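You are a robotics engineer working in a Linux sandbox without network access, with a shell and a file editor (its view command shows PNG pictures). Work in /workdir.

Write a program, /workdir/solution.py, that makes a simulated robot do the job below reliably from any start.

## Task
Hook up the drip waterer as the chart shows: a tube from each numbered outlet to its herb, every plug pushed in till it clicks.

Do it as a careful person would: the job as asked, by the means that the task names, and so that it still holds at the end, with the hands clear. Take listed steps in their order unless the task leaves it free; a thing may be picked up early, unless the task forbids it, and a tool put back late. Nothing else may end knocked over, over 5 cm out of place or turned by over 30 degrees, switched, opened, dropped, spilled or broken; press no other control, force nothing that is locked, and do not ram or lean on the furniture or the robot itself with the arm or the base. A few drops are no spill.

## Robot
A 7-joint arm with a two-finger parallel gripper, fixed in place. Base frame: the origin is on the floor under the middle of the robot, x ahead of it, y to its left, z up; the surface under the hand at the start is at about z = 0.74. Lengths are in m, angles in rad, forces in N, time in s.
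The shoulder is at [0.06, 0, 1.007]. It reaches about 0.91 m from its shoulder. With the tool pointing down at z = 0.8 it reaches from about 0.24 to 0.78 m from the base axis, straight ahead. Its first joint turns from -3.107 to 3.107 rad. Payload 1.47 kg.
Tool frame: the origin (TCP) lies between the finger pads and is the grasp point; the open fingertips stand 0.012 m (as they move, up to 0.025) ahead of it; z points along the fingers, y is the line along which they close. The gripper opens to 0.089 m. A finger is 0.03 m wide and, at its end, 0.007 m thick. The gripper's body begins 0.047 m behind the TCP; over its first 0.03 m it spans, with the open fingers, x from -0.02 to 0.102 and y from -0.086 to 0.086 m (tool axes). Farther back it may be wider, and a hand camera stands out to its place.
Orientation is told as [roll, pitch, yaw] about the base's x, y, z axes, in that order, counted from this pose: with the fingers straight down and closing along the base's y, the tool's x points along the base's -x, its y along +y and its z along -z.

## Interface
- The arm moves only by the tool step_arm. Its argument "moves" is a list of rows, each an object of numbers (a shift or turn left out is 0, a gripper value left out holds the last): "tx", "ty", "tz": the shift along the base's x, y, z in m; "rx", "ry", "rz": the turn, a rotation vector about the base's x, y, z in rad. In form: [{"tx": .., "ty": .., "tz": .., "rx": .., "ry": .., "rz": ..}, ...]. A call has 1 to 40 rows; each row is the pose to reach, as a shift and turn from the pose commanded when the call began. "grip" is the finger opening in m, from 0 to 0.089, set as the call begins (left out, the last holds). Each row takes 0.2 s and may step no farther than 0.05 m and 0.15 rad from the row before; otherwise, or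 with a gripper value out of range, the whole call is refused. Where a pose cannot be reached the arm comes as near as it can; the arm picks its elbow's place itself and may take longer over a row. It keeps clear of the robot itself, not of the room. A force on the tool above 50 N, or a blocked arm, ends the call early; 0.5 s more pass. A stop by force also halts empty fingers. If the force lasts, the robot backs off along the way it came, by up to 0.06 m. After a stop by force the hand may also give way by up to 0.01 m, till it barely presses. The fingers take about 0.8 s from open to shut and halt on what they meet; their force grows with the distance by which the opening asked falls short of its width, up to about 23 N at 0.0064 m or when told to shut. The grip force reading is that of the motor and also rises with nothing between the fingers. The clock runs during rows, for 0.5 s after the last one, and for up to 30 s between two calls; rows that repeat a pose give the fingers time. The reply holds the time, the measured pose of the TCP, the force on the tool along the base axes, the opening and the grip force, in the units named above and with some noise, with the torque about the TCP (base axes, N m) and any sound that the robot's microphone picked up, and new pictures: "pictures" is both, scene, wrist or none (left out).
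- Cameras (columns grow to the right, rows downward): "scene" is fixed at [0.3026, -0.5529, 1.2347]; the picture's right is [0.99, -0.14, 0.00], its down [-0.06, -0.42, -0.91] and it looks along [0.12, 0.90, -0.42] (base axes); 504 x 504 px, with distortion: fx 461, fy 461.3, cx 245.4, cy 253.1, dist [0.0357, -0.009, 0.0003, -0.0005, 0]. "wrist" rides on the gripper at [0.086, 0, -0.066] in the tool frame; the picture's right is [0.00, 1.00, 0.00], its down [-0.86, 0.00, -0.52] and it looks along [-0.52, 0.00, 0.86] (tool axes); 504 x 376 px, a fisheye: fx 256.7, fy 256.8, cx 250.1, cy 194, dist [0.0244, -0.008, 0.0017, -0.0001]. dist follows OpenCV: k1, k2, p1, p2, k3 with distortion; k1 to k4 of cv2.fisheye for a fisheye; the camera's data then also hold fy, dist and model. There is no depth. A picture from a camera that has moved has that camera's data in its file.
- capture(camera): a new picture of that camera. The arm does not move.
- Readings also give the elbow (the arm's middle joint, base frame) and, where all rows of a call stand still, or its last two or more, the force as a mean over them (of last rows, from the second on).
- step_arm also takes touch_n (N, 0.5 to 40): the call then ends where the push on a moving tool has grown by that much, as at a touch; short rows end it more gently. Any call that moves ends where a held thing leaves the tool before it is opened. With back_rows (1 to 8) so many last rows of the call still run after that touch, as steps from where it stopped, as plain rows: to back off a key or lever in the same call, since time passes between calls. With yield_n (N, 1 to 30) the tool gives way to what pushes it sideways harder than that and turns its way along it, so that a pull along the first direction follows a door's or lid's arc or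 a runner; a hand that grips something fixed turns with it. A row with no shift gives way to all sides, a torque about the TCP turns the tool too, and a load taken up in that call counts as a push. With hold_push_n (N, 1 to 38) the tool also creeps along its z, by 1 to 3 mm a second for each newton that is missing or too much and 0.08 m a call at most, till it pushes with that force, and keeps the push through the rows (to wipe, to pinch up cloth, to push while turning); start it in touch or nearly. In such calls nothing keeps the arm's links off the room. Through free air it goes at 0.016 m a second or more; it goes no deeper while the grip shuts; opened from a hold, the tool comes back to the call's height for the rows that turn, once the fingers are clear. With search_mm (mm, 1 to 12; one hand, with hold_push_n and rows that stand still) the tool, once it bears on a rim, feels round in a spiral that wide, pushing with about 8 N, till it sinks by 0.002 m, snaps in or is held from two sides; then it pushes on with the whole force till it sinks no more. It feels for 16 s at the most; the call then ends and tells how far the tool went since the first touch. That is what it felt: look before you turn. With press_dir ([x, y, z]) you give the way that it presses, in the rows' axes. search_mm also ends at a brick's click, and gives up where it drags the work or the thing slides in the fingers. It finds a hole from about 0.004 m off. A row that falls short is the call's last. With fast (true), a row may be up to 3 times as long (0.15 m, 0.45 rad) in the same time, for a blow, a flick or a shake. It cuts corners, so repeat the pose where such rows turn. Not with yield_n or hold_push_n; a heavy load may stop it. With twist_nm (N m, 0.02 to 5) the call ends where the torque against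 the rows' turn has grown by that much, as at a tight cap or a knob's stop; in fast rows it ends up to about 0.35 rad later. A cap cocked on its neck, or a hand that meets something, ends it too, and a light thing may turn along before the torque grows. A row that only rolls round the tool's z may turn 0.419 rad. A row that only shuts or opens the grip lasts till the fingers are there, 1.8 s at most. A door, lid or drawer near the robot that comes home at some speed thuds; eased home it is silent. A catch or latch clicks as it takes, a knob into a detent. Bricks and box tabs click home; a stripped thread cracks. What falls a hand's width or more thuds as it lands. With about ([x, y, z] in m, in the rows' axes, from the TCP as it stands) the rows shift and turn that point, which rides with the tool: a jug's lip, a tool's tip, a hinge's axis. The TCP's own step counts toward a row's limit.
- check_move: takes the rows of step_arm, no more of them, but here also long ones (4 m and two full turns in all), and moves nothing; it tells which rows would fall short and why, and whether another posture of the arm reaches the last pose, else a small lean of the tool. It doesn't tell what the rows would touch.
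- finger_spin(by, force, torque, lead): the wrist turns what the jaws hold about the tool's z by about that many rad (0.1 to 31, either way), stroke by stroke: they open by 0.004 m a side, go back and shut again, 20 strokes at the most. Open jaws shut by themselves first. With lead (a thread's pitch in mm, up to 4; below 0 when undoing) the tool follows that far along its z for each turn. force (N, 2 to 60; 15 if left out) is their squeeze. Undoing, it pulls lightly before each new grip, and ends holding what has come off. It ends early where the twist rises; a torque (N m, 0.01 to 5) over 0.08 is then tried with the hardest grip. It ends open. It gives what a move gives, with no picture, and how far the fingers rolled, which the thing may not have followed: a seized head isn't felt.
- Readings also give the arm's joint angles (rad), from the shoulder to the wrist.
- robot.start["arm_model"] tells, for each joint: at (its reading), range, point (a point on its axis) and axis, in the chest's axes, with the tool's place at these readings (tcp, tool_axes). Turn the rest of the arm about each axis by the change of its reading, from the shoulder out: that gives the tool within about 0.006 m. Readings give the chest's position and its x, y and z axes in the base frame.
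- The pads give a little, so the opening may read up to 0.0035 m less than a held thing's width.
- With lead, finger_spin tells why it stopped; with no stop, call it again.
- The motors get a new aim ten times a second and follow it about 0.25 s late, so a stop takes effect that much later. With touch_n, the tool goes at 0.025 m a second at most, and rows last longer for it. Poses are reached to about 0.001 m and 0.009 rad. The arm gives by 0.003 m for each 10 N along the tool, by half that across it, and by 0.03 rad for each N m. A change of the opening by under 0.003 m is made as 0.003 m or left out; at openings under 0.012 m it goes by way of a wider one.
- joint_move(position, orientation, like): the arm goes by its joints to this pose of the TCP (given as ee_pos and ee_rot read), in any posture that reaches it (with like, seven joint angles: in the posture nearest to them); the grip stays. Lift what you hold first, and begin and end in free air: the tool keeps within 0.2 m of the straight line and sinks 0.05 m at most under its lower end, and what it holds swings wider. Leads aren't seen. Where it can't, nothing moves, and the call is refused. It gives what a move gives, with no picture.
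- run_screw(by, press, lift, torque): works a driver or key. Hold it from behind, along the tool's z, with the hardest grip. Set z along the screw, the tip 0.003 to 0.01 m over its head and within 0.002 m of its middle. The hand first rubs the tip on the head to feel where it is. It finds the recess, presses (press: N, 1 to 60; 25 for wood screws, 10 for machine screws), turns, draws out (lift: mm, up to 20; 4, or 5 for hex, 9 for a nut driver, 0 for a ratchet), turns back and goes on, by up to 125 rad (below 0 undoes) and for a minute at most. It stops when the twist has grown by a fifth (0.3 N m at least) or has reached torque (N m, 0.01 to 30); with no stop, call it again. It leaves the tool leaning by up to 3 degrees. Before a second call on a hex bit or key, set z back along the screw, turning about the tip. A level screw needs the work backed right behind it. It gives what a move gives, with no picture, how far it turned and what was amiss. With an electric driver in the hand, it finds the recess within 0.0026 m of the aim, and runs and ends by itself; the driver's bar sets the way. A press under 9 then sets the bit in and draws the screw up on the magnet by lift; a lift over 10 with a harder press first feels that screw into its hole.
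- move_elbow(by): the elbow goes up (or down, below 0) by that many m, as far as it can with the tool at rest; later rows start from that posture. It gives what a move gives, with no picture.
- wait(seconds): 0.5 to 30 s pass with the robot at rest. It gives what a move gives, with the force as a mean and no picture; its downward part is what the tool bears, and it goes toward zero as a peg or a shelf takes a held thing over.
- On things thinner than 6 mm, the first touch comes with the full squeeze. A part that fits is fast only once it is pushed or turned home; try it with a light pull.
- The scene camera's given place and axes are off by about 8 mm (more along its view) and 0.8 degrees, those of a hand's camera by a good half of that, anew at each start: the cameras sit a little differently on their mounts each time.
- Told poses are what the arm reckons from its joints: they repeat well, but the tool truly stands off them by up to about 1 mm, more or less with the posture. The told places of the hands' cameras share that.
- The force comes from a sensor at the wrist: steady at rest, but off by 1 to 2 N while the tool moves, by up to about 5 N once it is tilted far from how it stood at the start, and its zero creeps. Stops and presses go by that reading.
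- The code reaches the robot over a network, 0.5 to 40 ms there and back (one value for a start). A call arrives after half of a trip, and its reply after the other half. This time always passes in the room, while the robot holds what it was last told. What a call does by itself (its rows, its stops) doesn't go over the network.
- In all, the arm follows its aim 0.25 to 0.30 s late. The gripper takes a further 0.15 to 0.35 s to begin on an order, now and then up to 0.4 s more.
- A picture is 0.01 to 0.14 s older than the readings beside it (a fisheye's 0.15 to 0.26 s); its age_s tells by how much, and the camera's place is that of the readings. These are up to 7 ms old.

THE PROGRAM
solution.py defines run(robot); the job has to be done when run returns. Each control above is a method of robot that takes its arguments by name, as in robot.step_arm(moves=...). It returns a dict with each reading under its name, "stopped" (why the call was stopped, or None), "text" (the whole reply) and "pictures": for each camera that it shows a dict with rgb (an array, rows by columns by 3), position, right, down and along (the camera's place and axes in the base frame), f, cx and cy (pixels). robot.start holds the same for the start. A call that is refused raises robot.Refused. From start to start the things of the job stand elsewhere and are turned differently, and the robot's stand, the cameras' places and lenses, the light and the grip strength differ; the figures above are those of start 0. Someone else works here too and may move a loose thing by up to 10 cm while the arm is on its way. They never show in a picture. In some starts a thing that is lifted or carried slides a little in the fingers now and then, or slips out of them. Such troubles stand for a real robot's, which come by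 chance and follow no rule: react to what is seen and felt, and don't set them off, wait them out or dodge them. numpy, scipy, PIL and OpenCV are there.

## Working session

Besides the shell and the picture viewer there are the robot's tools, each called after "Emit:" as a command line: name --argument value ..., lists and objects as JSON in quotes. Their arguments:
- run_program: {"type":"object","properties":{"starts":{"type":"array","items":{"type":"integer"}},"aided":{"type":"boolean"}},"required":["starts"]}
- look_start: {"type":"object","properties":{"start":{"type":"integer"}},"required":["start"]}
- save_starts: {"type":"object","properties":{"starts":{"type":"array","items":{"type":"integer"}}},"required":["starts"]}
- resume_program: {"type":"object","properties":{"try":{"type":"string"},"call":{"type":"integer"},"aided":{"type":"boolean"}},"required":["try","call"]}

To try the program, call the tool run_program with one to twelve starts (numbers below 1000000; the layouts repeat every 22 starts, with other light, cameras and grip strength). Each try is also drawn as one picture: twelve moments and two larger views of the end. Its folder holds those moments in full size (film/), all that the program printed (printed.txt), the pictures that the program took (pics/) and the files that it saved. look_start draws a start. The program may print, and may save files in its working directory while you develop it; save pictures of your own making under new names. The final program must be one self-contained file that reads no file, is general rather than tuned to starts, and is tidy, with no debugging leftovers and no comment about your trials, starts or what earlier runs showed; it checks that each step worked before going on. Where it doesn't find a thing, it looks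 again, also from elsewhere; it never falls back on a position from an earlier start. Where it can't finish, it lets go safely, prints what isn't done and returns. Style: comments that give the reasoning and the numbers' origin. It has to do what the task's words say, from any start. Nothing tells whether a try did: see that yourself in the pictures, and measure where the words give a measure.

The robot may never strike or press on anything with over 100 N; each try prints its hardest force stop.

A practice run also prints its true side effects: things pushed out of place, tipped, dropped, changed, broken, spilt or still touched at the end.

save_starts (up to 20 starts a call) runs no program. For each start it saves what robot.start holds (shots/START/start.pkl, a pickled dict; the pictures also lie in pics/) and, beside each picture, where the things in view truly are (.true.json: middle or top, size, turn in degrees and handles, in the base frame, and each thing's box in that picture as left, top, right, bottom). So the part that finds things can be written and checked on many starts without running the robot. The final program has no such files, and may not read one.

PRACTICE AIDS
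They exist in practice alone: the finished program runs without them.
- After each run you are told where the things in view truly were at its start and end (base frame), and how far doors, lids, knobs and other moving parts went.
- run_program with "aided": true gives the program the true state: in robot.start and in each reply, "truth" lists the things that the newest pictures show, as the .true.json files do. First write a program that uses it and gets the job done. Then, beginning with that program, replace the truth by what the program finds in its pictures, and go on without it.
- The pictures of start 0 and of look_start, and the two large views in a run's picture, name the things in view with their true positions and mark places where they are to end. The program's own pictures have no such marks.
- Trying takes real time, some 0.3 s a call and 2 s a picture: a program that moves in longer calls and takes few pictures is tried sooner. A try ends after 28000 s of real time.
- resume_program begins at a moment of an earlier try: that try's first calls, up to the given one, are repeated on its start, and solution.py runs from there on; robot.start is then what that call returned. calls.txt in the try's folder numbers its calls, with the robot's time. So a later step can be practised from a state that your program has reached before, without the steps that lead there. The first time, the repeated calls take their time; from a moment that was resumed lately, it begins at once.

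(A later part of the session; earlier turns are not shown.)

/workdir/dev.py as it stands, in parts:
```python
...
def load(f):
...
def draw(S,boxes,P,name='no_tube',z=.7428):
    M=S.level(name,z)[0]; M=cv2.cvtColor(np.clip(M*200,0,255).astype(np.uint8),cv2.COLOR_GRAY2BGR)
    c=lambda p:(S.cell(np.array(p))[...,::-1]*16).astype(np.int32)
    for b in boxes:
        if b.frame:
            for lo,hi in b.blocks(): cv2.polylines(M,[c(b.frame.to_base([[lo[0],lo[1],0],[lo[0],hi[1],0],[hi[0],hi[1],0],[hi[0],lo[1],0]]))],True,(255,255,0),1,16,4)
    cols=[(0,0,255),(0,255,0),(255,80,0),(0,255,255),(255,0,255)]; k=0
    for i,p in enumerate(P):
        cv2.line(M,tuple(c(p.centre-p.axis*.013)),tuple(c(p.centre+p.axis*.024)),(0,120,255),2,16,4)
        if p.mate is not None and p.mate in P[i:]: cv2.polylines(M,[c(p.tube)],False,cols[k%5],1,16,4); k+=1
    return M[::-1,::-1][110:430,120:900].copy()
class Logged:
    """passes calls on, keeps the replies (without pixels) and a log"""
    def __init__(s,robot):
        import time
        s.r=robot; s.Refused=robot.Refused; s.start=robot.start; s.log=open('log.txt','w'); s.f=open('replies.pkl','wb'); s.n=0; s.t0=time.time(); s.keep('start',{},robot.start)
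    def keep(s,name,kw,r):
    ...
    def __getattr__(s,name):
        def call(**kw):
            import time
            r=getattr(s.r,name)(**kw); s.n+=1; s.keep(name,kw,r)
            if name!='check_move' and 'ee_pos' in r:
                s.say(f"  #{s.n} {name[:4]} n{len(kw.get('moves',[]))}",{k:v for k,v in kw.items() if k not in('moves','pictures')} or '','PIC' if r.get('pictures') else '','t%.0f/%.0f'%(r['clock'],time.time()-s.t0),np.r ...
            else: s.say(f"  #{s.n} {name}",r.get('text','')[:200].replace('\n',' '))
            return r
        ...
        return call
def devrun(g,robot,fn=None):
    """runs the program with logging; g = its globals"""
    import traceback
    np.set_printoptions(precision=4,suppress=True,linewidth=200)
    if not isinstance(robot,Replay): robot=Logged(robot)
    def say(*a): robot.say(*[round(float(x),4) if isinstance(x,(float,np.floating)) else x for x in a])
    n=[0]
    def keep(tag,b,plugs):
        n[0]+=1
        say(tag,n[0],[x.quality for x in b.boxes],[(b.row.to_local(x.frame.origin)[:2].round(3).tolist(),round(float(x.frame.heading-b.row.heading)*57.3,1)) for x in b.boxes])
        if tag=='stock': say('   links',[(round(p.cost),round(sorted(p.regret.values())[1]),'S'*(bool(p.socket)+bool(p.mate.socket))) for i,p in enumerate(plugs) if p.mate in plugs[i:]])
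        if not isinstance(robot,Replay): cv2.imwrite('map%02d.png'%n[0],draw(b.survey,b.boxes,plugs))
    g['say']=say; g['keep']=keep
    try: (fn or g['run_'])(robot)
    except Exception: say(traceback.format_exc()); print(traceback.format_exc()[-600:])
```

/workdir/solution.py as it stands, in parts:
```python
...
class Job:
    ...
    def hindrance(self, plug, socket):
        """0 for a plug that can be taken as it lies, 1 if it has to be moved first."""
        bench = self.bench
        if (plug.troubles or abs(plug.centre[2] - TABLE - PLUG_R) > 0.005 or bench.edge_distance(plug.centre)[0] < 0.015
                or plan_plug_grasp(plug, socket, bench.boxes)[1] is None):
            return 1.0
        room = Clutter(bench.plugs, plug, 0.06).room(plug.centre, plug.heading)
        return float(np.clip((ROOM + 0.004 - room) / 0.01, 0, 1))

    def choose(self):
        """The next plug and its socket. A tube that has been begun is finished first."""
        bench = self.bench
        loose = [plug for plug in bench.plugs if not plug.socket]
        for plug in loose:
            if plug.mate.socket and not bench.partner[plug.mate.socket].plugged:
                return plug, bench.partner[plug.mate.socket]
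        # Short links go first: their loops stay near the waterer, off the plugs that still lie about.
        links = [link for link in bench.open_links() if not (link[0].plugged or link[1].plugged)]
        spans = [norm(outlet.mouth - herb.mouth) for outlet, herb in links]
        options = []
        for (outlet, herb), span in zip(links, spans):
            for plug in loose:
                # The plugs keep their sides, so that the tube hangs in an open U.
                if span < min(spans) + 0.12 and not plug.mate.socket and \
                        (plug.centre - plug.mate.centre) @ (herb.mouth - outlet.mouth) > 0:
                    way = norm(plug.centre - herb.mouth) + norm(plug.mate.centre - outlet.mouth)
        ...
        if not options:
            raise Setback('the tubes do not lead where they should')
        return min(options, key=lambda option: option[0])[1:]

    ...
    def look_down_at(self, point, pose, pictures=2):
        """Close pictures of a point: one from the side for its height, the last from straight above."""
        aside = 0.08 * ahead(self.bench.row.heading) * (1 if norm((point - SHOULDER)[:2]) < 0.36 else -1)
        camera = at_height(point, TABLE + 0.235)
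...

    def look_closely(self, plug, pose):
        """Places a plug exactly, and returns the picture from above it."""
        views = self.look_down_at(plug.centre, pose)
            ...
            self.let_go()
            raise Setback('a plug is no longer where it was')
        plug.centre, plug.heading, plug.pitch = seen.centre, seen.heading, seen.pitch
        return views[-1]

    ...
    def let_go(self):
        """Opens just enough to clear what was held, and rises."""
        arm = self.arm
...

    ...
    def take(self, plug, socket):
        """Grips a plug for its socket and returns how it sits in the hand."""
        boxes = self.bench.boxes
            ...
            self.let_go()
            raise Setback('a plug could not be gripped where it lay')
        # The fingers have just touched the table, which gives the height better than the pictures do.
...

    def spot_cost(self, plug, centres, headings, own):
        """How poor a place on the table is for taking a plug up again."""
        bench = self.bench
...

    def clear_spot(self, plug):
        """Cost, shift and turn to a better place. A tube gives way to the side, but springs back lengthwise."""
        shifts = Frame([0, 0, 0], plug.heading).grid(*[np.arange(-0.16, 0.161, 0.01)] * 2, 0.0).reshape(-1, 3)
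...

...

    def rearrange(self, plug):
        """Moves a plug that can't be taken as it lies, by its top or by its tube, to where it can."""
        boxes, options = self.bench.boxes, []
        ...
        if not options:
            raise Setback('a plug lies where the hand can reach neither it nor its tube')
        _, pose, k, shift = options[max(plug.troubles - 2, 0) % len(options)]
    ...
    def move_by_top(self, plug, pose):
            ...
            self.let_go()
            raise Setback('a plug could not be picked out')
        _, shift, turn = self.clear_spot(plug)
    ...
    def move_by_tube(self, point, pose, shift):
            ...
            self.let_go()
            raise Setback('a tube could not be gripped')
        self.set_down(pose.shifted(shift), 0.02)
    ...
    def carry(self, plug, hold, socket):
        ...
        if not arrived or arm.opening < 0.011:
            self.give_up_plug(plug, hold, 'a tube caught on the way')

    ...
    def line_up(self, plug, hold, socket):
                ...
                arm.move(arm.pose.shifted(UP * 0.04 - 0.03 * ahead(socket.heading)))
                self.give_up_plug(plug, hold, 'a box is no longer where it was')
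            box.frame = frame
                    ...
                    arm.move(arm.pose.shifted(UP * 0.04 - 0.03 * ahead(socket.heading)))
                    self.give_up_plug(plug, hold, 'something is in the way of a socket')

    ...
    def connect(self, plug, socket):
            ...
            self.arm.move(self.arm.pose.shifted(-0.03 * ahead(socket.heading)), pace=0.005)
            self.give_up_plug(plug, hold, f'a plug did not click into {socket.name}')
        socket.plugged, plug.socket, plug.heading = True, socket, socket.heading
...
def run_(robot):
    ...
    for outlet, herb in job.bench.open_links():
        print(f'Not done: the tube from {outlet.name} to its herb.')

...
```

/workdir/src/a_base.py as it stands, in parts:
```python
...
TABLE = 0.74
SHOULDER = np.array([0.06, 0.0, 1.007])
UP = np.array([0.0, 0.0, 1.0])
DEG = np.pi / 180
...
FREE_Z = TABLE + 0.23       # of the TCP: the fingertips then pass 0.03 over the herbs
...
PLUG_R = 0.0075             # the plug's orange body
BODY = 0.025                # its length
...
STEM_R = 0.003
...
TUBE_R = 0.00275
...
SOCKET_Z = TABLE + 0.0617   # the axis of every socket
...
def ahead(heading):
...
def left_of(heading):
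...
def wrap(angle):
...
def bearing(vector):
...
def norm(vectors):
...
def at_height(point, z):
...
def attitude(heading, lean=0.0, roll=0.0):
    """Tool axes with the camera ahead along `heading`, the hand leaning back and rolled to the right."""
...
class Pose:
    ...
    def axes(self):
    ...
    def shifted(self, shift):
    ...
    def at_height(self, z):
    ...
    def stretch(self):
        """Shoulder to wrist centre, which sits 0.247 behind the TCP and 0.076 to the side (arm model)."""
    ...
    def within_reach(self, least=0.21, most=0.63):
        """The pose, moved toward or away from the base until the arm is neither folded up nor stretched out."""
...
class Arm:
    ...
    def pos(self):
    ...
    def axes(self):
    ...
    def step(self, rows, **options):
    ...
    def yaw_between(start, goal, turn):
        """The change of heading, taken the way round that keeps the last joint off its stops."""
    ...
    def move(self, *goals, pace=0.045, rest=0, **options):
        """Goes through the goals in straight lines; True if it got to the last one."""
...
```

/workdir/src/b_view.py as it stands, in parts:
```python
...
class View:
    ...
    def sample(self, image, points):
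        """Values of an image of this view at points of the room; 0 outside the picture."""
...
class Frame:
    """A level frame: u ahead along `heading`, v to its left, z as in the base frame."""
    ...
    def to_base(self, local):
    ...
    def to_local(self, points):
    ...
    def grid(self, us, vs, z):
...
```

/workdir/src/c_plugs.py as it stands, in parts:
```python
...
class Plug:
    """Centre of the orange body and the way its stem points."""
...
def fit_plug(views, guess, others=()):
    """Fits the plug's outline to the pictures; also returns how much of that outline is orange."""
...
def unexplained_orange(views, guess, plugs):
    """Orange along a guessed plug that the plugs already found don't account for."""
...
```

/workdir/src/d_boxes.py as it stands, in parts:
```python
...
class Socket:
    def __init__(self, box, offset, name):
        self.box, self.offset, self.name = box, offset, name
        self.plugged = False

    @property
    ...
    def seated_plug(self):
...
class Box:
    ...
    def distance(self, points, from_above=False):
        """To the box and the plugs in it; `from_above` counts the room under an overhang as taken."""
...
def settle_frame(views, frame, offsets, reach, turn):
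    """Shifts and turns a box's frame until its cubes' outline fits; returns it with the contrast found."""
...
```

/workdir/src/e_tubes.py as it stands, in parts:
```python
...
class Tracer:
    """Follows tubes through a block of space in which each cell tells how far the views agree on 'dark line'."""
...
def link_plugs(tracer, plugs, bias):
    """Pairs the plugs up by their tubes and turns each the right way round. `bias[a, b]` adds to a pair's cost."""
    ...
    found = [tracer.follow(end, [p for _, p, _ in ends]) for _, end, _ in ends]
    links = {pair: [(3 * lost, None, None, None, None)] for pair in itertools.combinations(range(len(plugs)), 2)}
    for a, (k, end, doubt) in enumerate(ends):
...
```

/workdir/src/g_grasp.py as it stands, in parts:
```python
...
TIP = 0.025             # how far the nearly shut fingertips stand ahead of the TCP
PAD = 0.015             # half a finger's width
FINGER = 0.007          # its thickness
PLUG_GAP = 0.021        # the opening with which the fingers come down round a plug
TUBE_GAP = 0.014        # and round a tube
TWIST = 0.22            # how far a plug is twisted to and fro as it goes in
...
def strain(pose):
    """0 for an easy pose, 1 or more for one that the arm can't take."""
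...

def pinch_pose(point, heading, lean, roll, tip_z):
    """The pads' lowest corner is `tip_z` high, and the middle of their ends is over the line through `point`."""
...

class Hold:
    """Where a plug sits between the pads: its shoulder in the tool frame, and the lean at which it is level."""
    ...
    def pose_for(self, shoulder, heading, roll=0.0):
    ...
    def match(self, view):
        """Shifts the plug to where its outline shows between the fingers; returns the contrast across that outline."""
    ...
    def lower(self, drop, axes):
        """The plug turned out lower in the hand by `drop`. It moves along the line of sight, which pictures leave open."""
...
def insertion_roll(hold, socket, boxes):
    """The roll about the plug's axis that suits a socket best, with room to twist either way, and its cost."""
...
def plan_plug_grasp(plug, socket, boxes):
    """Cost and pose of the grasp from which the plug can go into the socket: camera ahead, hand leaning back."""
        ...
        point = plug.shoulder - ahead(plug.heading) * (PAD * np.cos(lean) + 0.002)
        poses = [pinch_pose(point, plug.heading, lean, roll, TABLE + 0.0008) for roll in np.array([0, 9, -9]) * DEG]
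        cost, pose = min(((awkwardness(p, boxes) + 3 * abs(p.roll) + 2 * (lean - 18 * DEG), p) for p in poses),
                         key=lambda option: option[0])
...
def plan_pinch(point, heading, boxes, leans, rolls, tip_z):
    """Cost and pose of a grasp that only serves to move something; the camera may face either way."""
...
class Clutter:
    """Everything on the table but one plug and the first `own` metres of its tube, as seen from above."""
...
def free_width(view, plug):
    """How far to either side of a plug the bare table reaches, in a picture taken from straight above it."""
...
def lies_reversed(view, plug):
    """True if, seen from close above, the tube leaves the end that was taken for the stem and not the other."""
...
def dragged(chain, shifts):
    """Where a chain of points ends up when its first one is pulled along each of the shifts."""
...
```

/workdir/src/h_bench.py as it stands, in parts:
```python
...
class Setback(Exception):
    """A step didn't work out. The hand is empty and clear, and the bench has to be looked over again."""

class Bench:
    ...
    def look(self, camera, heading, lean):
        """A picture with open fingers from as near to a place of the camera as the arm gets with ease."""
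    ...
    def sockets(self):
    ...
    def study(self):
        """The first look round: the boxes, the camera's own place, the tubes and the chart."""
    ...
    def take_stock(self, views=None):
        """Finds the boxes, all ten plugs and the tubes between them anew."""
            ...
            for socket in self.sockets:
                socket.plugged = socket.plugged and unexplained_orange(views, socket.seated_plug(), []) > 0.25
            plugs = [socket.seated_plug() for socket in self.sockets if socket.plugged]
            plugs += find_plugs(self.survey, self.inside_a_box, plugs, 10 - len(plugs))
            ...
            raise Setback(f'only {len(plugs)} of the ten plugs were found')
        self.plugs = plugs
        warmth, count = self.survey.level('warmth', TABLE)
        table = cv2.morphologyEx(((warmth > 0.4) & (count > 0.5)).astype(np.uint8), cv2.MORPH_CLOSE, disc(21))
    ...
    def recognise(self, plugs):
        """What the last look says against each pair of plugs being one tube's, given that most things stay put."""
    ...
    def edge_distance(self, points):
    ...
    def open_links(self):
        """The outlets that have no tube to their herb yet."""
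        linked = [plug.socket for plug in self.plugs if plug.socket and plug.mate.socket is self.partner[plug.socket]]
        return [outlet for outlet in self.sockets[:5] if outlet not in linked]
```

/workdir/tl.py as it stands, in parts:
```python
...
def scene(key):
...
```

```bash
cd /workdir && cat > ed.py <<'E'
def sub(f,old,new,cnt=1):
    f='/workdir/src/'+[x for x in __import__('os').listdir('/workdir/src') if x.startswith(f)][0]
    s=open(f).read(); assert s.count(old)>=1,(f,old[:60]); open(f,'w').write(s.replace(old,new) if cnt==0 else s.replace(old,new,cnt))
def between(f,a,b,new):
    f='/workdir/src/'+[x for x in __import__('os').listdir('/workdir/src') if x.startswith(f)][0]
    s=open(f).read(); i=s.index(a); j=s.index(b,i) if b else len(s); open(f,'w').write(s[:i]+new+s[j:])
E
cat > src/i_job.py <<'E'


# ---------------------------------------------------------------- the job

CARRY_Z = TABLE + 0.105     # of a carried plug: over the tubes that arch down from the sockets, and the rims
ROOM = PLUG_GAP / 2 + FINGER
RESTING = 0.0138            # a stem that rests on a cube lies this far above the hole: half the cube and STEM_R


class Job:
    def __init__(self, robot):
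        self.arm = Arm(robot)
        self.bench = Bench(self.arm)

    # -------- choosing

    def hindrance(self, plug, socket):
        """0 for a plug that can be taken as it lies, 1 if it has to be moved first."""
        bench = self.bench
        if (plug.hidden or plug.troubles or not lies_well(plug) or bench.edge_distance(plug.centre)[0] < 0.015
                or plan_plug_grasp(plug, socket, bench.boxes)[1] is None):
            return 1.0
        room = Clutter(bench.plugs, plug, 0.06).room(plug.centre, plug.heading)
        return float(np.clip((ROOM + 0.004 - room) / 0.01, 0, 1))

    def next_link(self):
        """Long links go first: they have the least slack for finding a way past the loops of others."""
        bench, left = self.bench, left_of(self.bench.row.heading)
        spans = {outlet: (herb.mouth - outlet.mouth) @ left for outlet, herb in bench.partner.items()
                 if outlet.box is bench.boxes[0] and not (outlet.plugged or herb.plugged)}
        if not spans:
            raise Setback('the tubes do not lead where they should')
        long = [outlet for outlet in spans if abs(spans[outlet]) > 0.22]
        if not long:
            return max(spans, key=lambda outlet: norm(bench.partner[outlet].mouth - SHOULDER))
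        # One side is finished before the other, beginning with the outlet nearest to it.
        side = np.sign(sum(np.sign(spans[outlet]) for outlet in long)) or np.sign(spans[long[0]])
        begun = [np.sign((p.mate.centre - p.centre) @ left) for p in bench.plugs if p.socket in bench.sockets[:5]]
        if begun and any(spans[outlet] * begun[0] > 0 for outlet in long):
            side = begun[0]
        return max((outlet for outlet in long if spans[outlet] * side > 0), key=lambda outlet: outlet.offset * side)

    def choose(self):
        """The next plug and its socket. A tube that has been begun is finished first."""
        bench = self.bench
        for plug in bench.plugs:
            if plug.mate.socket and not plug.socket and not bench.partner[plug.mate.socket].plugged:
                return plug, bench.partner[plug.mate.socket]
        outlet = self.next_link()
        herb, options = bench.partner[outlet], []
        for plug in bench.plugs:
            # The plugs keep their sides, so that the tube hangs in an open U.
            if not (plug.socket or plug.mate.socket) and (plug.centre - plug.mate.centre) @ (herb.mouth - outlet.mouth) > 0:
                # The tube nearest the boxes goes first, so that its loop needn't be laid across the others.
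                out = -bench.row.to_local(plug.tube)[:, 0].mean()
                options.append((8 * out + 0.6 * self.hindrance(plug, herb) + 0.3 * min(plug.troubles, 5), plug))
        if not options:
            raise Setback('the tubes do not lead where they should')
        return min(options, key=lambda option: option[0])[1], herb

    def misplaced(self):
        """A plug that sits in a socket without having clicked, or at the wrong end of a tube."""
        for plug in self.bench.plugs:
            if plug.socket and (not plug.socket.clicked or plug.socket.box is self.bench.boxes[0]
                                and plug.mate.socket not in (None, self.bench.partner[plug.socket])):
                return plug
        return None

    # -------- taking hold and letting go

    def look_down_at(self, point, pose, pictures=2):
        """Close pictures of a point: one from the side for its height, the last from straight above."""
        aside = 0.08 * ahead(self.bench.row.heading) * (1 if norm((point - SHOULDER)[:2]) < 0.36 else -1)
        camera = at_height(point, max(TABLE + 0.235, point[2] + 0.2))
        return [self.bench.look(camera + shift, pose.heading, max(pose.lean, 10 * DEG)) for shift in (aside, 0)[-pictures:]]

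    def look_closely(self, plug, pose):
        """Places a plug exactly, and returns the picture from above it."""
        views = self.look_down_at(plug.centre, pose)
        seen, share = fit_plug(views, plug, [other for other in self.bench.plugs if other is not plug and not other.hidden])
        say('close', round(share, 2), ((seen.centre - plug.centre) * 1000).round(1), 'z %.1f turn %.0f pitch %.0f' % ((seen.centre[2] - TABLE) * 1000, wrap(seen.heading - plug.heading) / DEG, seen.pitch / DEG))  #dbg
        if share < 0.55 or norm((seen.centre - plug.centre)[:2]) > 0.012 or abs(wrap(seen.heading - plug.heading)) > 0.4:
            raise Setback('a plug is no longer where it was')
        plug.centre, plug.heading, plug.pitch = seen.centre, seen.heading, seen.pitch
        return views[-1]

    def pinch(self, pose, gap, widths, touch):
        """Comes down round something, if `touch` as far as the table, and grips it. True if it is as wide as given."""
        arm, up = self.arm, attitude(pose.heading, 0.0, pose.roll) @ [0, 0, -1]
        over = pose.shifted(up * 0.03)
        if not (arm.move(over.at_height(max(arm.pos[2], over.pos[2])).within_reach(0.19, 0.65), rest=4, grip=gap)
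                and arm.move(over, pose.shifted(up * 0.012), pace=0.025, rest=1)):
            return False
        goal = pose.shifted(-up * 0.005 * touch)
        arm.move(goal, pace=0.0015, touch_n=3)
        if (arm.pos - pose.pos) @ up > 0.002:       # the force reading alone may have jumped
            arm.move(goal, pace=0.001, touch_n=3)
        say('touch', ((arm.pos - pose.pos) * 1000).round(1), bool(arm.reply['stopped']))  #dbg
        if (arm.pos - pose.pos) @ up > 0.002 or norm(arm.pos - pose.pos) > 0.007:
            return False
        if touch:
            arm.shift(up * 0.0008)
        arm.shift([0, 0, 0], grip=0.0)
        say('grip', arm.opening)  #dbg
        return widths[0] < arm.opening < widths[1]

    def let_go(self):
        """Opens just enough to clear what was held, and rises."""
        arm = self.arm
        if arm.opening < PLUG_GAP - 0.003:
            arm.shift([0, 0, 0], grip=PLUG_GAP + 0.001 if arm.opening > 0.009 else TUBE_GAP)
        pose = arm.pose
        if pose.pos[2] < FREE_Z - 0.005:
            clear = pose.shifted(attitude(pose.heading, 0.0, pose.roll) @ [0, 0, -0.03])
            arm.move(clear, clear.at_height(max(FREE_Z, clear.pos[2])).within_reach(), pace=0.03)

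    def take(self, plug, socket):
        """Grips a plug for its socket and returns how it sits in the hand."""
        boxes = self.bench.boxes
        view = self.look_closely(plug, plan_plug_grasp(plug, socket, boxes)[1])
        plug.troubles += 1
        if lies_reversed(view, plug) or not lies_well(plug) or free_width(view, plug) < ROOM - 0.001:
            say('unfit', lies_reversed(view, plug), lies_well(plug), free_width(view, plug))  #dbg
            raise Setback('a plug could not be gripped where it lay')
        # Heights from pictures are good to about 0.004, so a plug within that is taken to lie flat on the table.
        flat = plug.centre[2] < TABLE + PLUG_R + 0.004
        if flat:
            plug.centre[2], plug.pitch = TABLE + PLUG_R, plug.pitch * (abs(plug.pitch) > 9 * DEG)
        pose = plan_plug_grasp(plug, socket, boxes)[1]
        say('free', free_width(view, plug), pose and 'lean %.0f roll %.0f stretch %.2f' % (pose.lean / DEG, pose.roll / DEG, pose.stretch()))  #dbg
        plug.handled = plug.mate.handled = True
        if pose is None or not self.pinch(pose, PLUG_GAP, (0.013, 0.0162), flat):
            raise Setback('a plug could not be gripped where it lay')
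        plug.troubles = 0
        if flat:    # the fingers have just touched the table, which tells its true height
            plug.centre[2] += self.arm.pos[2] - pose.pos[2]
        return Hold(self.arm.pose, plug)

    def spot_cost(self, plug, centres, headings, own):
        """How poor a place on the table is for taking a plug up again."""
        bench = self.bench
        centres = np.c_[centres[:, :2], np.full(len(centres), TABLE + PLUG_R)]
        out = centres - SHOULDER
        reach = norm(out[:, :2])
        shortfalls = [(0.036 - Clutter(bench.plugs, plug, own).room(centres, headings)) * 50,
                      (0.085 - np.min([box.distance(centres, from_above=True) for box in bench.boxes], axis=0)) * 25,
                      (0.05 - bench.edge_distance(centres)) * 40, (0.29 - reach) * 20, (reach - 0.72) * 15,
                      (np.abs(wrap(bearing(out) - headings)) - 2.2) * 2]
        if plug.mate.socket:
            shortfalls.append((norm(centres - plug.mate.rear) - 0.52) * 50)
        return np.maximum(shortfalls, 0).sum(0)

    def clear_spot(self, plug):
        """Cost, shift and turn to a better place. A tube gives way to the side, but springs back lengthwise."""
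        shifts = Frame([0, 0, 0], plug.heading).grid(*[np.arange(-0.16, 0.161, 0.01)] * 2, 0.0).reshape(-1, 3)
        turns = np.arctan(shifts @ left_of(plug.heading) / 0.18)
        costs = (self.spot_cost(plug, plug.centre + shifts, plug.heading + turns, 0.3) + 3 * norm(shifts)
                 + 3 * np.abs(shifts @ ahead(plug.heading)) + plug.troubles * (norm(shifts) < 0.025))
        best = costs.argmin()
        return costs[best], shifts[best], turns[best]

    def set_down(self, pose, over):
        """Takes what is held over to a pose on the table, `over` metres above it, and lowers it there."""
        arm = self.arm
        arm.move(arm.pose.at_height(max(arm.pos[2], pose.pos[2] + over)), pace=0.01, touch_n=8)
        arm.move(pose.at_height(arm.pos[2]), pace=0.02, touch_n=8)
        # The fingertips stay 0.003 off the table, which is as well as its height is known.
        floor = max(pose.pos[2] + 0.001, TABLE + 0.003 - lowest_tip(arm.axes))
        arm.move(arm.pose.at_height(floor + 0.008), pace=0.01, touch_n=5)
        arm.move(arm.pose.at_height(floor), pace=0.002, touch_n=3)

    def rearrange(self, plug):
        """Moves a plug that can't be taken as it lies, by its top or by its tube, to where it can."""
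        boxes, options = self.bench.boxes, []
        clutter = Clutter(self.bench.plugs, plug, 0.36)
        # Fingertips that stop 0.0015 below its axis pass over the tubes beside it, but not over one on top.
        others = [norm(other.centre - plug.centre) for other in self.bench.plugs if other is not plug]
        covered = clutter.room(plug.centre, plug.heading) < 0.004 and plug.centre[2] < TABLE + PLUG_R + 0.003
        if not (covered or plug.hidden) and min(others) > 0.03 and abs(plug.pitch) < 20 * DEG:
            cost, pose = plan_pinch(plug.centre, plug.heading, boxes, (0,), (0,), plug.centre[2] - 0.0018)
            options.append((cost + self.clear_spot(plug)[0] + 0.8 * (plug.troubles > 1), pose, None, None))
        shifts = Frame([0, 0, 0], 0.0).grid(*[np.arange(-0.18, 0.181, 0.015)] * 2, 0.0).reshape(-1, 3)
        tube, last = plug.tube, -9
        for k in range(3, 40):
            onward = bearing(tube[k + 2] - tube[k - 2])
            if (k < last + 5 or len(options) > 4 or tube[k, 2] > TABLE + 0.022 or self.bench.edge_distance(tube[k])[0] < 0.02
                    or clutter.room(tube[k], onward, (-0.01, 0, 0.01)) < TUBE_GAP / 2 + FINGER + 0.002):
                continue
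            cost, pose = plan_pinch(at_height(tube[k], TABLE + TUBE_R), onward, boxes, (0, 20, 40), (0,), TABLE + 0.0008)
            if np.isfinite(cost):
                last = k
                chains = dragged(np.r_[tube[k:0:-2], [plug.rear, plug.centre]], shifts)
                costs = (self.spot_cost(plug, chains[:, -1], bearing(chains[:, -1] - chains[:, -2]), 0.36) + 3 * norm(shifts)
                         + 9 * (shifts @ ahead(onward) < -0.2 * norm(shifts)) + 9 * (norm(shifts) < 0.03)
                         + np.array([9 * (strain(pose.shifted(shift)) > 0.9) for shift in shifts])
                         + 9 * (self.bench.edge_distance(tube[k] + shifts) < 0.02)
                         + 9 * (np.min([box.distance(tube[k] + shifts, True) for box in boxes], axis=0) < 0.07))
                options.append((cost + costs.min() + 0.4 + 0.015 * k, pose, k, shifts[costs.argmin()]))
        options = sorted((option for option in options if np.isfinite(option[0])), key=lambda option: option[0])
        say('rearrange', covered, plug.troubles, [(round(float(o[0]), 2), o[2]) for o in options])  #dbg
        plug.troubles += 1
        if not options:
            raise Setback('a plug lies where the hand can reach neither it nor its tube')
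        _, pose, k, shift = options[max(plug.troubles - 3, 0) % len(options)]
        if k is None:
            self.move_by_top(plug, pose)
        else:
            self.move_by_tube(plug, tube[k], pose, shift)

    def move_by_top(self, plug, pose):
        self.look_closely(plug, pose)
        heading = plug.heading + np.pi * (np.cos(pose.heading - plug.heading) < 0)
        if plug.centre[2] < TABLE + PLUG_R + 0.002:
            plug.centre[2] = TABLE + PLUG_R
        pose = pinch_pose(plug.centre, heading, 0.0, 0.0, plug.centre[2] - 0.0018)
        plug.handled = plug.mate.handled = True
        if not self.pinch(pose, PLUG_GAP, (0.011, 0.0175), False):
            raise Setback('a plug could not be picked out')
        _, shift, turn = self.clear_spot(plug)
        say('by top', self.bench.row.axes @ shift, round(turn / DEG))  #dbg
        self.set_down(Pose(pose.pos + shift + UP * (TABLE + PLUG_R - plug.centre[2]), heading + turn), 0.025)
        plug.centre, plug.heading, plug.troubles = at_height(plug.centre + shift, TABLE + PLUG_R), plug.heading + turn, 0

    def move_by_tube(self, plug, point, pose, shift):
        view = self.look_down_at(point, pose, 1)[0]
        aside = np.arange(-0.009, 0.0091, 0.0005)
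        profile = view.sample(view.rubber, Frame(point, pose.heading).grid([-0.005, 0, 0.005], aside, point[2])).mean(0)
        profile = ndimage.uniform_filter1d(profile, 11)
        best = np.argmax(profile - 10 * np.abs(aside))
        say('by tube', self.bench.row.to_local(point).round(3), self.bench.row.axes @ shift, profile[best], aside[best])  #dbg
        pose = pose.shifted(left_of(pose.heading) * aside[best])
        plug.handled = plug.mate.handled = True
        if profile[best] < 0.4 or not self.pinch(pose, TUBE_GAP, (0.0025, 0.008), True):
            raise Setback('a tube could not be gripped')
        self.set_down(pose.shifted(shift), 0.02)

    # -------- carrying and plugging in

    def carry(self, plug, hold, socket):
        """Lifts the plug and takes it along the row, turning it, so that it comes straight at the socket."""
        arm, bench, row = self.arm, self.bench, self.bench.row
        roll = insertion_roll(hold, socket, bench.boxes)[1]
        start, goal = (at_height(p, CARRY_Z) for p in (plug.shoulder - 0.015 * plug.axis, socket.mouth - 0.06 * ahead(socket.heading)))
        (u, v, _), (goal_u, goal_v, _) = row.to_local([start, goal])
        lane = np.clip(u, goal_u - 0.09, goal_u - 0.05)
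        first = hold.pose_for(start, plug.heading, arm.pose.roll)
        last = hold.pose_for(goal, socket.heading, roll)
        yaw = arm.yaw_between(first, last, arm.wrist_turn)
        poses = [arm.pose.shifted(UP * 0.02), first.within_reach()]
        for share in (1 / 3, 2 / 3, 1):
            point = row.to_base([u + (lane - u) * min(2 * share, 1), v + (goal_v - v) * share, CARRY_Z])
            room = min(box.distance(at_height(point, SOCKET_Z)) for box in bench.boxes)
            point -= ahead(row.heading) * max(0.09 - room, 0)
            poses.append(hold.pose_for(point, plug.heading + yaw * share, roll * share).within_reach())
        if not arm.move(*poses, last.within_reach(), pace=0.04, rest=2, touch_n=8, pictures='wrist') or arm.opening < 0.011:
            raise Setback('a tube caught on the way' if arm.opening > 0.011 else 'a plug slipped out of the fingers')

    def lay_down(self, plug, hold):
        """Lays a plug that is still in the hand at the nearest clear place."""
        arm = self.arm
        plug.centre = at_height(arm.pos + arm.axes @ hold.shoulder - ahead(arm.pose.heading) * BODY / 2, TABLE + PLUG_R)
        plug.heading, plug.pitch = arm.pose.heading, 0.0
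        if arm.opening > 0.011:
            _, shift, turn = self.clear_spot(plug)
            plug.centre, plug.heading = plug.centre + shift, plug.heading + turn
            self.set_down(hold.pose_for(plug.shoulder, plug.heading).within_reach(), CARRY_Z - TABLE)

    def before(self, hold, socket, back, up):
        """The pose that holds the plug's shoulder `back` before the socket's mouth and `up` above it."""
        roll = insertion_roll(hold, socket, self.bench.boxes)[1]
        return hold.pose_for(socket.mouth - back * ahead(socket.heading) + up * UP, socket.heading, roll)

    def offset(self, hold, socket):
        """The shoulder from the socket's mouth: into it, to the left and up."""
        return socket.box.frame.axes @ (self.arm.pos + self.arm.axes @ hold.shoulder - socket.mouth)

    def line_up(self, hold, socket):
        """Goes by pictures of the plug in the hand and of the cubes to bring the stem just before and above its cube."""
        arm, box, view = self.arm, socket.box, self.bench.view()
        if hold.match(view) < 0.1:
            say('no plug in hand?')  #dbg
        # From afar the cubes stand against the shaded box and show weakly; close up they must show clearly.
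        frame, contrast = settle_frame([view], box.frame, box.offsets, 0.009, 0.0)
        say('cube', round(contrast, 2), (box.frame.to_local(frame.origin)[:2] * 1000).round(1))  #dbg
        if contrast < 0.08:
            raise Setback('a box is no longer where it was')
        box.frame = frame
        if not arm.move(self.before(hold, socket, 0.02, 0.023), pace=0.02, rest=2, touch_n=6, pictures='wrist'):
            raise Setback('something is in the way of a socket')
        frame, contrast = settle_frame([self.bench.view()], box.frame, [socket.offset], 0.005, 0.0)
        say('cube', round(contrast, 2), (box.frame.to_local(frame.origin)[:2] * 1000).round(1))  #dbg
        hold2 = Hold.__new__(Hold); hold2.shoulder, hold2.lean = hold.shoulder, hold.lean; hold2.match(self.bench.view())  #dbg
        if contrast < 0.2:
            raise Setback('a box is no longer where it was')
        box.frame = frame

    def feel_height(self, hold, socket):
        """Lowers the stem onto the cube. The hole forgives only 0.002 up or down, less than the camera can tell."""
        arm = self.arm
        if not arm.move(self.before(hold, socket, 0.007, 0.023), pace=0.004, rest=2, touch_n=4):
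            return False
        tare = arm.force
        for _ in range(8):
            rows = int((self.offset(hold, socket)[2] - RESTING + 0.008) / 0.0005)
            if rows < 2 or not arm.shift(-UP * 0.0005 * rows, rows, touch_n=1)['stopped']:
                break
            height = self.offset(hold, socket)[2]
            # In motion the reading wanders by as much as this light touch, so it is checked at rest.
            arm.shift(-UP * 0.0005, rest=2)
            say('felt', round((height - RESTING) * 1000, 1), (arm.force - tare).round(1))  #dbg
            if (arm.force - tare)[2] > 0.7:
                hold.lower(height - RESTING, arm.axes)
                return True
        return False

    def twist(self, hold, socket, advance, rows=1):
        """Two twists to and fro about the plug's axis, while the hand is told to go on by `advance`."""
        swings = [0, 0.5, 1, 0.5, 0, -0.5, -1, -0.5] * 2 + [0] * 3
        self.arm.step([np.r_[advance * min((i + 1) / rows, 1), ahead(socket.heading) * TWIST * swing]
                       for i, swing in enumerate(swings)], about=(self.arm.axes @ hold.shoulder).tolist())

    def twist_with(self, hold, socket, push, tare):
        """Twists under a push along the socket (a pull if below 0), giving way to what presses sideways."""
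        way, force = ahead(socket.heading), self.arm.force - tare
        # Arm and pads give about 0.0005 per newton along the plug, a quarter of that across it.
        self.twist(hold, socket, way * np.clip((push + force @ way) * 0.0005, -0.005, 0.005)
                   + (force - (force @ way) * way) * 0.00012)
        say('twist', (self.offset(hold, socket) * 1000).round(1), (socket.box.frame.axes @ (self.arm.force - tare)).round(1), self.arm.reply.get('heard'))  #dbg

    def push_home(self, hold, socket):
        """Pushes the plug in with a to-and-fro twist; True at the click, else it is drawn out again.

        The fit's friction is more than it takes to slide a herb box, about 12 N. A twist uses that friction
        up sideways, so that the plug creeps home under a lighter push.
        """
        arm, way = self.arm, ahead(socket.heading)
        if not arm.move(*(self.before(hold, socket, back, up) for back, up in ((0.008, 0.017), (0.016, 0.017), (0.016, 0.0))),
                        pace=0.005, rest=2):
            return False
        tare = arm.force
        self.twist(hold, socket, way * 0.0105, 10)
        say('enter', (self.offset(hold, socket) * 1000).round(1), (socket.box.frame.axes @ (arm.force - tare)).round(1))  #dbg
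        depths = [self.offset(hold, socket)[0]]
        # A stem that has missed the hole stays at least 0.009 short; a shoulder past the mouth is pushing the box.
        while len(depths) < 20 and depths[-1] < 0.004 and arm.opening > 0.011 and (len(depths) < 2 or depths[-1] > -0.009):
            self.twist_with(hold, socket, min(8.5 + 0.4 * len(depths), 14), tare)
            depths.append(self.offset(hold, socket)[0])
            if any(word in str(arm.reply.get('heard')) for word in ('snap', 'click')):
                arm.shift(way * ((arm.force - tare) @ way) * 0.0004, rest=1)
                return True
        self.draw_out(hold, socket, tare)
        return False

    def draw_out(self, hold, socket, tare):
        """Twists the plug out of the socket and backs off; False if it stays in."""
        arm, way = self.arm, ahead(socket.heading)
        for _ in range(14):
            if not arm.move(arm.pose.shifted(-way * 0.004), pace=0.001, rest=2, touch_n=6 - min((arm.force - tare) @ way, 0)) \
                    or (arm.force - tare) @ way > 3:
                self.twist_with(hold, socket, -9, tare)
            if self.offset(hold, socket)[0] < -0.018:
                return (arm.force - tare) @ way < 4
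        return False

    def plug_in(self, hold, socket):
        arm = self.arm
        for _ in range(3):
            self.line_up(hold, socket)
            if self.feel_height(hold, socket) and self.push_home(hold, socket):
                return
            if not arm.move(self.before(hold, socket, 0.03, max(self.offset(hold, socket)[2], 0) + 0.004),
                            self.before(hold, socket, 0.06, CARRY_Z - SOCKET_Z), pace=0.01, rest=2, touch_n=8, pictures='wrist'):
                break
        raise Setback(f'a plug did not click into {socket.name}')

    def connect(self, plug, socket):
        hold = self.take(plug, socket)
        try:
            self.carry(plug, hold, socket)
            self.plug_in(hold, socket)
        except Setback:
            # A plug that is stuck half way is left in its socket; the next look finds it there.
            if norm(self.offset(hold, socket)) > 0.018:
                self.lay_down(plug, hold)
            raise
        socket.plugged = socket.clicked = True
        plug.socket, plug.centre, plug.heading = socket, socket.seated_plug().centre, socket.heading

    def unplug(self, plug):
        socket, boxes = plug.socket, self.bench.boxes
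        pose = plan_plug_grasp(plug, socket, boxes)[1]
        if pose is not None:
            self.look_closely(plug, pose)
            plug.centre[2], plug.heading, plug.pitch = SOCKET_Z, socket.heading, 0.0
            pose = plan_plug_grasp(plug, socket, boxes)[1]
        if pose is None or not self.pinch(pose, PLUG_GAP, (0.013, 0.0162), False):
            raise Setback(f'the plug in {socket.name} could not be gripped')
        hold = Hold(self.arm.pose, plug)
        self.arm.shift([0, 0, 0], rest=2)
        if not self.draw_out(hold, socket, self.arm.force):
            raise Setback(f'the plug in {socket.name} could not be drawn out')
        socket.plugged, plug.socket, plug.handled, plug.mate.handled = False, None, True, True
        self.arm.move(self.before(hold, socket, 0.06, 0.02), pace=0.01, touch_n=8)
        self.lay_down(plug, hold)

    def advance(self):
        """Does the one thing that the bench, as just seen, calls for."""
        plug = self.misplaced()
        if plug:
            say('== unplug', plug.socket.name)  #dbg
            return self.unplug(plug)
        plug, socket = self.choose()
        say('== next', socket.name, self.bench.row.to_local(plug.centre).round(3), round(wrap(plug.heading - self.bench.row.heading) / DEG), round(self.hindrance(plug, socket), 2))  #dbg
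        return self.connect(plug, socket) if self.hindrance(plug, socket) < 1 else self.rearrange(plug)

    def work(self):
        """Looks, acts and looks again until a look shows all five tubes in place. Returns what stopped it, if any."""
        bench, setbacks = self.bench, []
        for _ in range(60):
            try:
                if bench.partner:
                    bench.take_stock()
                else:
                    bench.study()
                if not bench.open_links():
                    return None
                self.advance()
            except (Setback, self.arm.robot.Refused) as setback:
                say('SETBACK', setback)  #dbg
                setbacks.append(setback)
            self.let_go()
            if len(setbacks) == 20:
                return setbacks[-1]
            if len(setbacks) == 5 or _ > 21: return 'dev cap'  #dbg
        return 'the tubes could not be sorted out'


def run(robot):
    job = Job(robot)
    try:
        trouble = job.work()
    except Exception as error:      # whatever it was, the hand must not be left holding or touching anything
        say(__import__('traceback').format_exc())  #dbg
        trouble = repr(error)
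        job.let_go()
    if trouble:
        print(f'Stopped: {trouble}.')
        for outlet in job.bench.open_links():
            print(f'Not done: the tube from {outlet.name} to its herb.')
    else:
        print('All five tubes are plugged in as the chart shows.')
E
python - <<'E'
from ed import *
sub('e',"[(3 * lost, None, None, None, None)]","[(99 * lost,)]")
sub('d',"        self.plugged = False\n","        self.plugged = False    # a plug is seen in it\n        self.clicked = False    # and was heard to click home\n")
sub('h',"                socket.plugged = socket.plugged and unexplained_orange(views, socket.seated_plug(), []) > 0.25\n",
"""                socket.plugged = unexplained_orange(views, socket.seated_plug(), []) > (0.25 if socket.plugged else 0.6)
                socket.clicked = socket.clicked and socket.plugged
""")
sub('h',"        linked = [plug.socket for plug in self.plugs if plug.socket and plug.mate.socket is self.partner[plug.socket]]\n",
"""        linked = [plug.socket for plug in self.plugs if plug.socket and plug.mate.socket is self.partner[plug.socket]
                  and plug.socket.clicked and plug.mate.socket.clicked]
""")
sub('h','"""A step didn\'t work out. The hand is empty and clear, and the bench has to be looked over again."""','"""A step didn\'t work out: the hand has to let go, and the bench has to be looked over again."""')
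between('g',"def pinch_pose(","class Hold",'''def lowest_tip(axes):
    """Height of the fingertips' lowest corner over the TCP."""
    return min(np.array([x, y * (PLUG_GAP / 2 + FINGER), TIP]) @ axes[2] for x in (-PAD, PAD) for y in (-1, 1))


def pinch_pose(point, heading, lean, roll, tip_z):
    """The pads' lowest corner is `tip_z` high, and the middle of their ends is over the line through `point`."""
    pose = Pose(point, heading, lean, roll)
    up = attitude(heading, 0.0, roll) @ [0, 0, -1]
    return pose.shifted(up * (tip_z - point[2] - lowest_tip(pose.axes)) / up[2] - ahead(heading) * TIP * np.sin(lean))


def lies_well(plug):
    """Neither hanging over the table's edge nor standing on end."""
    return plug.centre[2] > TABLE - 0.002 and abs(plug.pitch) < 16 * DEG


''')
sub('g',"        poses = [pinch_pose(point, plug.heading, lean, roll, TABLE + 0.0008) for roll in np.array([0, 9, -9]) * DEG]\n",
"        tip_z = max(plug.centre[2] - PLUG_R, TABLE) + 0.0008\n        poses = [pinch_pose(point, plug.heading, lean, roll, tip_z) for roll in np.array([0, 9, -9]) * DEG]\n")
E
python - <<'E'
s=open('/workdir/dev.py').read()
s=s.replace("r=getattr(s.r,name)(**kw); s.n+=1; s.keep(name,kw,r)","r=getattr(s.r,name)(**kw); s.n+=1; r['n']=s.n; s.keep(name,kw,r)\n            if r.get('pictures') and r.get('truth'): s.truth[s.n]=r['truth']")
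s=s.replace("s.n=0; s.t0=time.time();","s.n=0; s.truth={}; s.t0=time.time();")
s=s.replace("r.get('heard') or '',r['stopped'] or '')","r.get('heard') or '',(r['stopped'] or '')[:60])")
i=s.index("def devrun(")
s=s[:i]+'''class Pk(pickle.Pickler):
    def persistent_id(s,o):
        if isinstance(o,type) and o.__name__ in('Plug','Socket','Box','Frame'): return o.__name__
def state(d,k,g):
    class U(pickle.Unpickler):
        def persistent_load(s,n): return g[n]
    return U(open(f'{d}/state{k:02d}.pkl','rb')).load()
def true_pairs(truths):
    out=[]
    for T in truths:
        for i,t in enumerate(T):
            if t['name']=='drip tube' and [x['name'] for x in T[i+1:i+3]]==['tube plug']*2 and (i+3>=len(T) or T[i+3]['name']!='tube plug'):
                out.append((np.array(T[i+1]['centre']),np.array(T[i+2]['centre'])))
    return out
def devrun(g,robot,fn=None):
    """runs the program with logging; g = its globals"""
    import traceback
    np.set_printoptions(precision=4,suppress=True,linewidth=200)
    if not isinstance(robot,Replay): robot=Logged(robot)
    def say(*a): robot.say(*[round(float(x),4) if isinstance(x,(float,np.floating)) else x for x in a])
    n=[0]
    def keep(tag,b,plugs):
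        n[0]+=1
        V=b.survey.views
        say(tag,n[0],'views',len(V),'hid',sum(p.hidden for p in plugs),[(round(p.cost),round(min(999,sorted(p.regret.values())[1])),'S'*(bool(p.socket)+bool(p.mate.socket))) for i,p in enumerate(plugs) if p.mate in plugs[i:]],'boxes',[((b.row.to_local(x.frame.origin)[:2]*1000).round().astype(int).tolist()) for x in b.boxes])
        if isinstance(robot,Replay): return
        for a,c in true_pairs([robot.truth[v.n] for v in V if v.n in robot.truth]):
            p,q=(min(plugs,key=lambda p:np.linalg.norm(p.centre-x)) for x in(a,c))
            if p.mate is not q and max(np.linalg.norm(p.centre-a),np.linalg.norm(q.centre-c))<.015: say('WRONG PAIR',b.row.to_local([a,c]).round(3).tolist()); break
        cv2.imwrite('map%02d.png'%n[0],draw(b.survey,b.boxes,plugs))
        with open('state%02d.pkl'%n[0],'wb') as f: Pk(f).dump(dict(mount=b.mount,boxes=b.boxes,row=b.row,partner=b.partner,plugs=plugs,calls=[v.n for v in V],old=getattr(b,'old',None)))
    g['say']=say; g['keep']=keep
    try: (fn or g['run_'])(robot)
    except Exception: say(traceback.format_exc()); print(traceback.format_exc()[-600:])
'''
s=s.replace("        if p.mate is not None and p.mate in P[i:]: cv2.polylines(M,[c(p.tube)],False,cols[k%5],1,16,4); k+=1",
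"        if p.mate is not None and p.mate in P[i:]: cv2.polylines(M,[c(p.tube[:37]),c(p.mate.tube[:37])],False,cols[k%5],1,16,4); k+=1\n        cv2.circle(M,tuple(c(p.centre+p.axis*.024)),32,(255,255,255),-1,16,4)")
open('/workdir/dev.py','w').write(s)
from ed import *
sub('h',"        self.plugs = plugs\n        warmth","        self.old = self.plugs  #dbg\n        self.plugs = plugs\n        warmth")
E
cat > t10.py <<'E'
from tl import *
import time
for st in ('22','41'):
    keys=[k for k in D if k[0]==st and k[1]!='c']
    b=Bench.__new__(Bench); b.plugs=[]
    for key in keys[:9]:
        t=time.time()
        V,row,boxes,S,plugs=scene(key)
        n=len(plugs)
        while len(plugs)<10: plugs.append(Plug(row.origin,0.)); plugs[-1].hidden=True
        for p in b.plugs:
            if p.socket: p.socket=min((s for x in boxes for s in x.sockets),key=lambda s:norm(s.mouth-p.socket.mouth))
            if min(norm(p.centre-q.centre) for q in plugs)>.03: p.handled=p.mate.handled=True
        for p in plugs:
            if p.socket and not any(o.socket is p.socket for o in b.plugs):
                o=[o for o in b.plugs if o.handled and not o.socket]
                if o: min(o,key=lambda o:norm(o.centre-p.centre)).socket=p.socket
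        link_plugs(Tracer(S,boxes),plugs,b.recognise(plugs)); b.plugs=plugs
        print(key,n,[(round(p.cost),round(sorted(p.regret.values())[1]),'S'*(bool(p.socket)+bool(p.mate.socket))) for i,p in enumerate(plugs) if p.mate in plugs[i:]],round(time.time()-t))
        cv2.imwrite(f'v/k{st}_{key[1]}.png',draw(S,boxes,plugs))
E
python t10.py
```

```text
('22', 1) 10 [(26, 161, ''), (29, 157, ''), (33, 154, ''), (28, 158, ''), (32, 154, '')] 7
('22', 2) 10 [(30, 265, ''), (35, 62, ''), (28, 266, ''), (35, 262, ''), (50, 62, '')] 8
('22', 3) 10 [(34, 65, ''), (31, 65, ''), (89, 88, ''), (27, 88, ''), (34, 124, '')] 7
('22', 4) 10 [(34, 69, ''), (27, 120, ''), (34, 69, ''), (35, 161, ''), (90, 120, '')] 7
('22', 5) 10 [(41, 51, 'S'), (25, 74, ''), (110, 51, ''), (32, 62, ''), (36, 83, '')] 7
('22', 6) 10 [(33, 70, 'S'), (110, 85, ''), (27, 70, ''), (26, 85, ''), (32, 119, '')] 8
('22', 7) 10 [(52, 65, 'S'), (110, 65, ''), (27, 170, ''), (27, 80, ''), (34, 143, '')] 8
('22', 8) 10 [(36, 93, 'S'), (30, 176, ''), (110, 93, ''), (32, 96, ''), (30, 150, '')] 7
('22', 9) 10 [(110, 21, 'S'), (110, 21, ''), (29, 61, ''), (24, 79, ''), (35, 91, '')] 8
('41', 1) 10 [(30, 160, ''), (28, 162, ''), (25, 165, ''), (28, 162, ''), (30, 160, '')] 7
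('41', 2) 10 [(25, 284, ''), (28, 100, ''), (24, 100, ''), (29, 289, ''), (29, 284, '')] 7
('41', 3) 10 [(24, 99, ''), (28, 89, ''), (28, 171, ''), (30, 89, ''), (24, 171, '')] 7
('41', 4) 10 [(21, 214, ''), (22, 105, ''), (35, 67, ''), (28, 67, ''), (25, 201, '')] 8
('41', 5) 10 [(24, 39, ''), (28, 47, ''), (110, 39, ''), (32, 90, ''), (24, 39, '')] 8
('41', 6) 10 [(41, 66, 'S'), (26, 27, ''), (27, 45, ''), (29, 105, ''), (109, 27, '')] 8
('41', 7) 10 [(43, 32, 'S'), (30, 65, ''), (39, 32, ''), (41, 65, ''), (27, 38, '')] 7
('41', 8) 9 [(43, 22, 'S'), (33, 100, ''), (33, 63, ''), (45, 22, ''), (28, 92, '')] 7
('41', 9) 9 [(38, 19, 'S'), (31, 123, ''), (27, 126, ''), (42, 19, ''), (27, 86, '')] 7
```

```bash
cd /workdir && python mont.py v/a.png 2 1 v/k22_3.png v/k22_5.png v/k22_6.png v/k22_9.png v/k41_5.png v/k41_8.png
```

```text
(no output)
```

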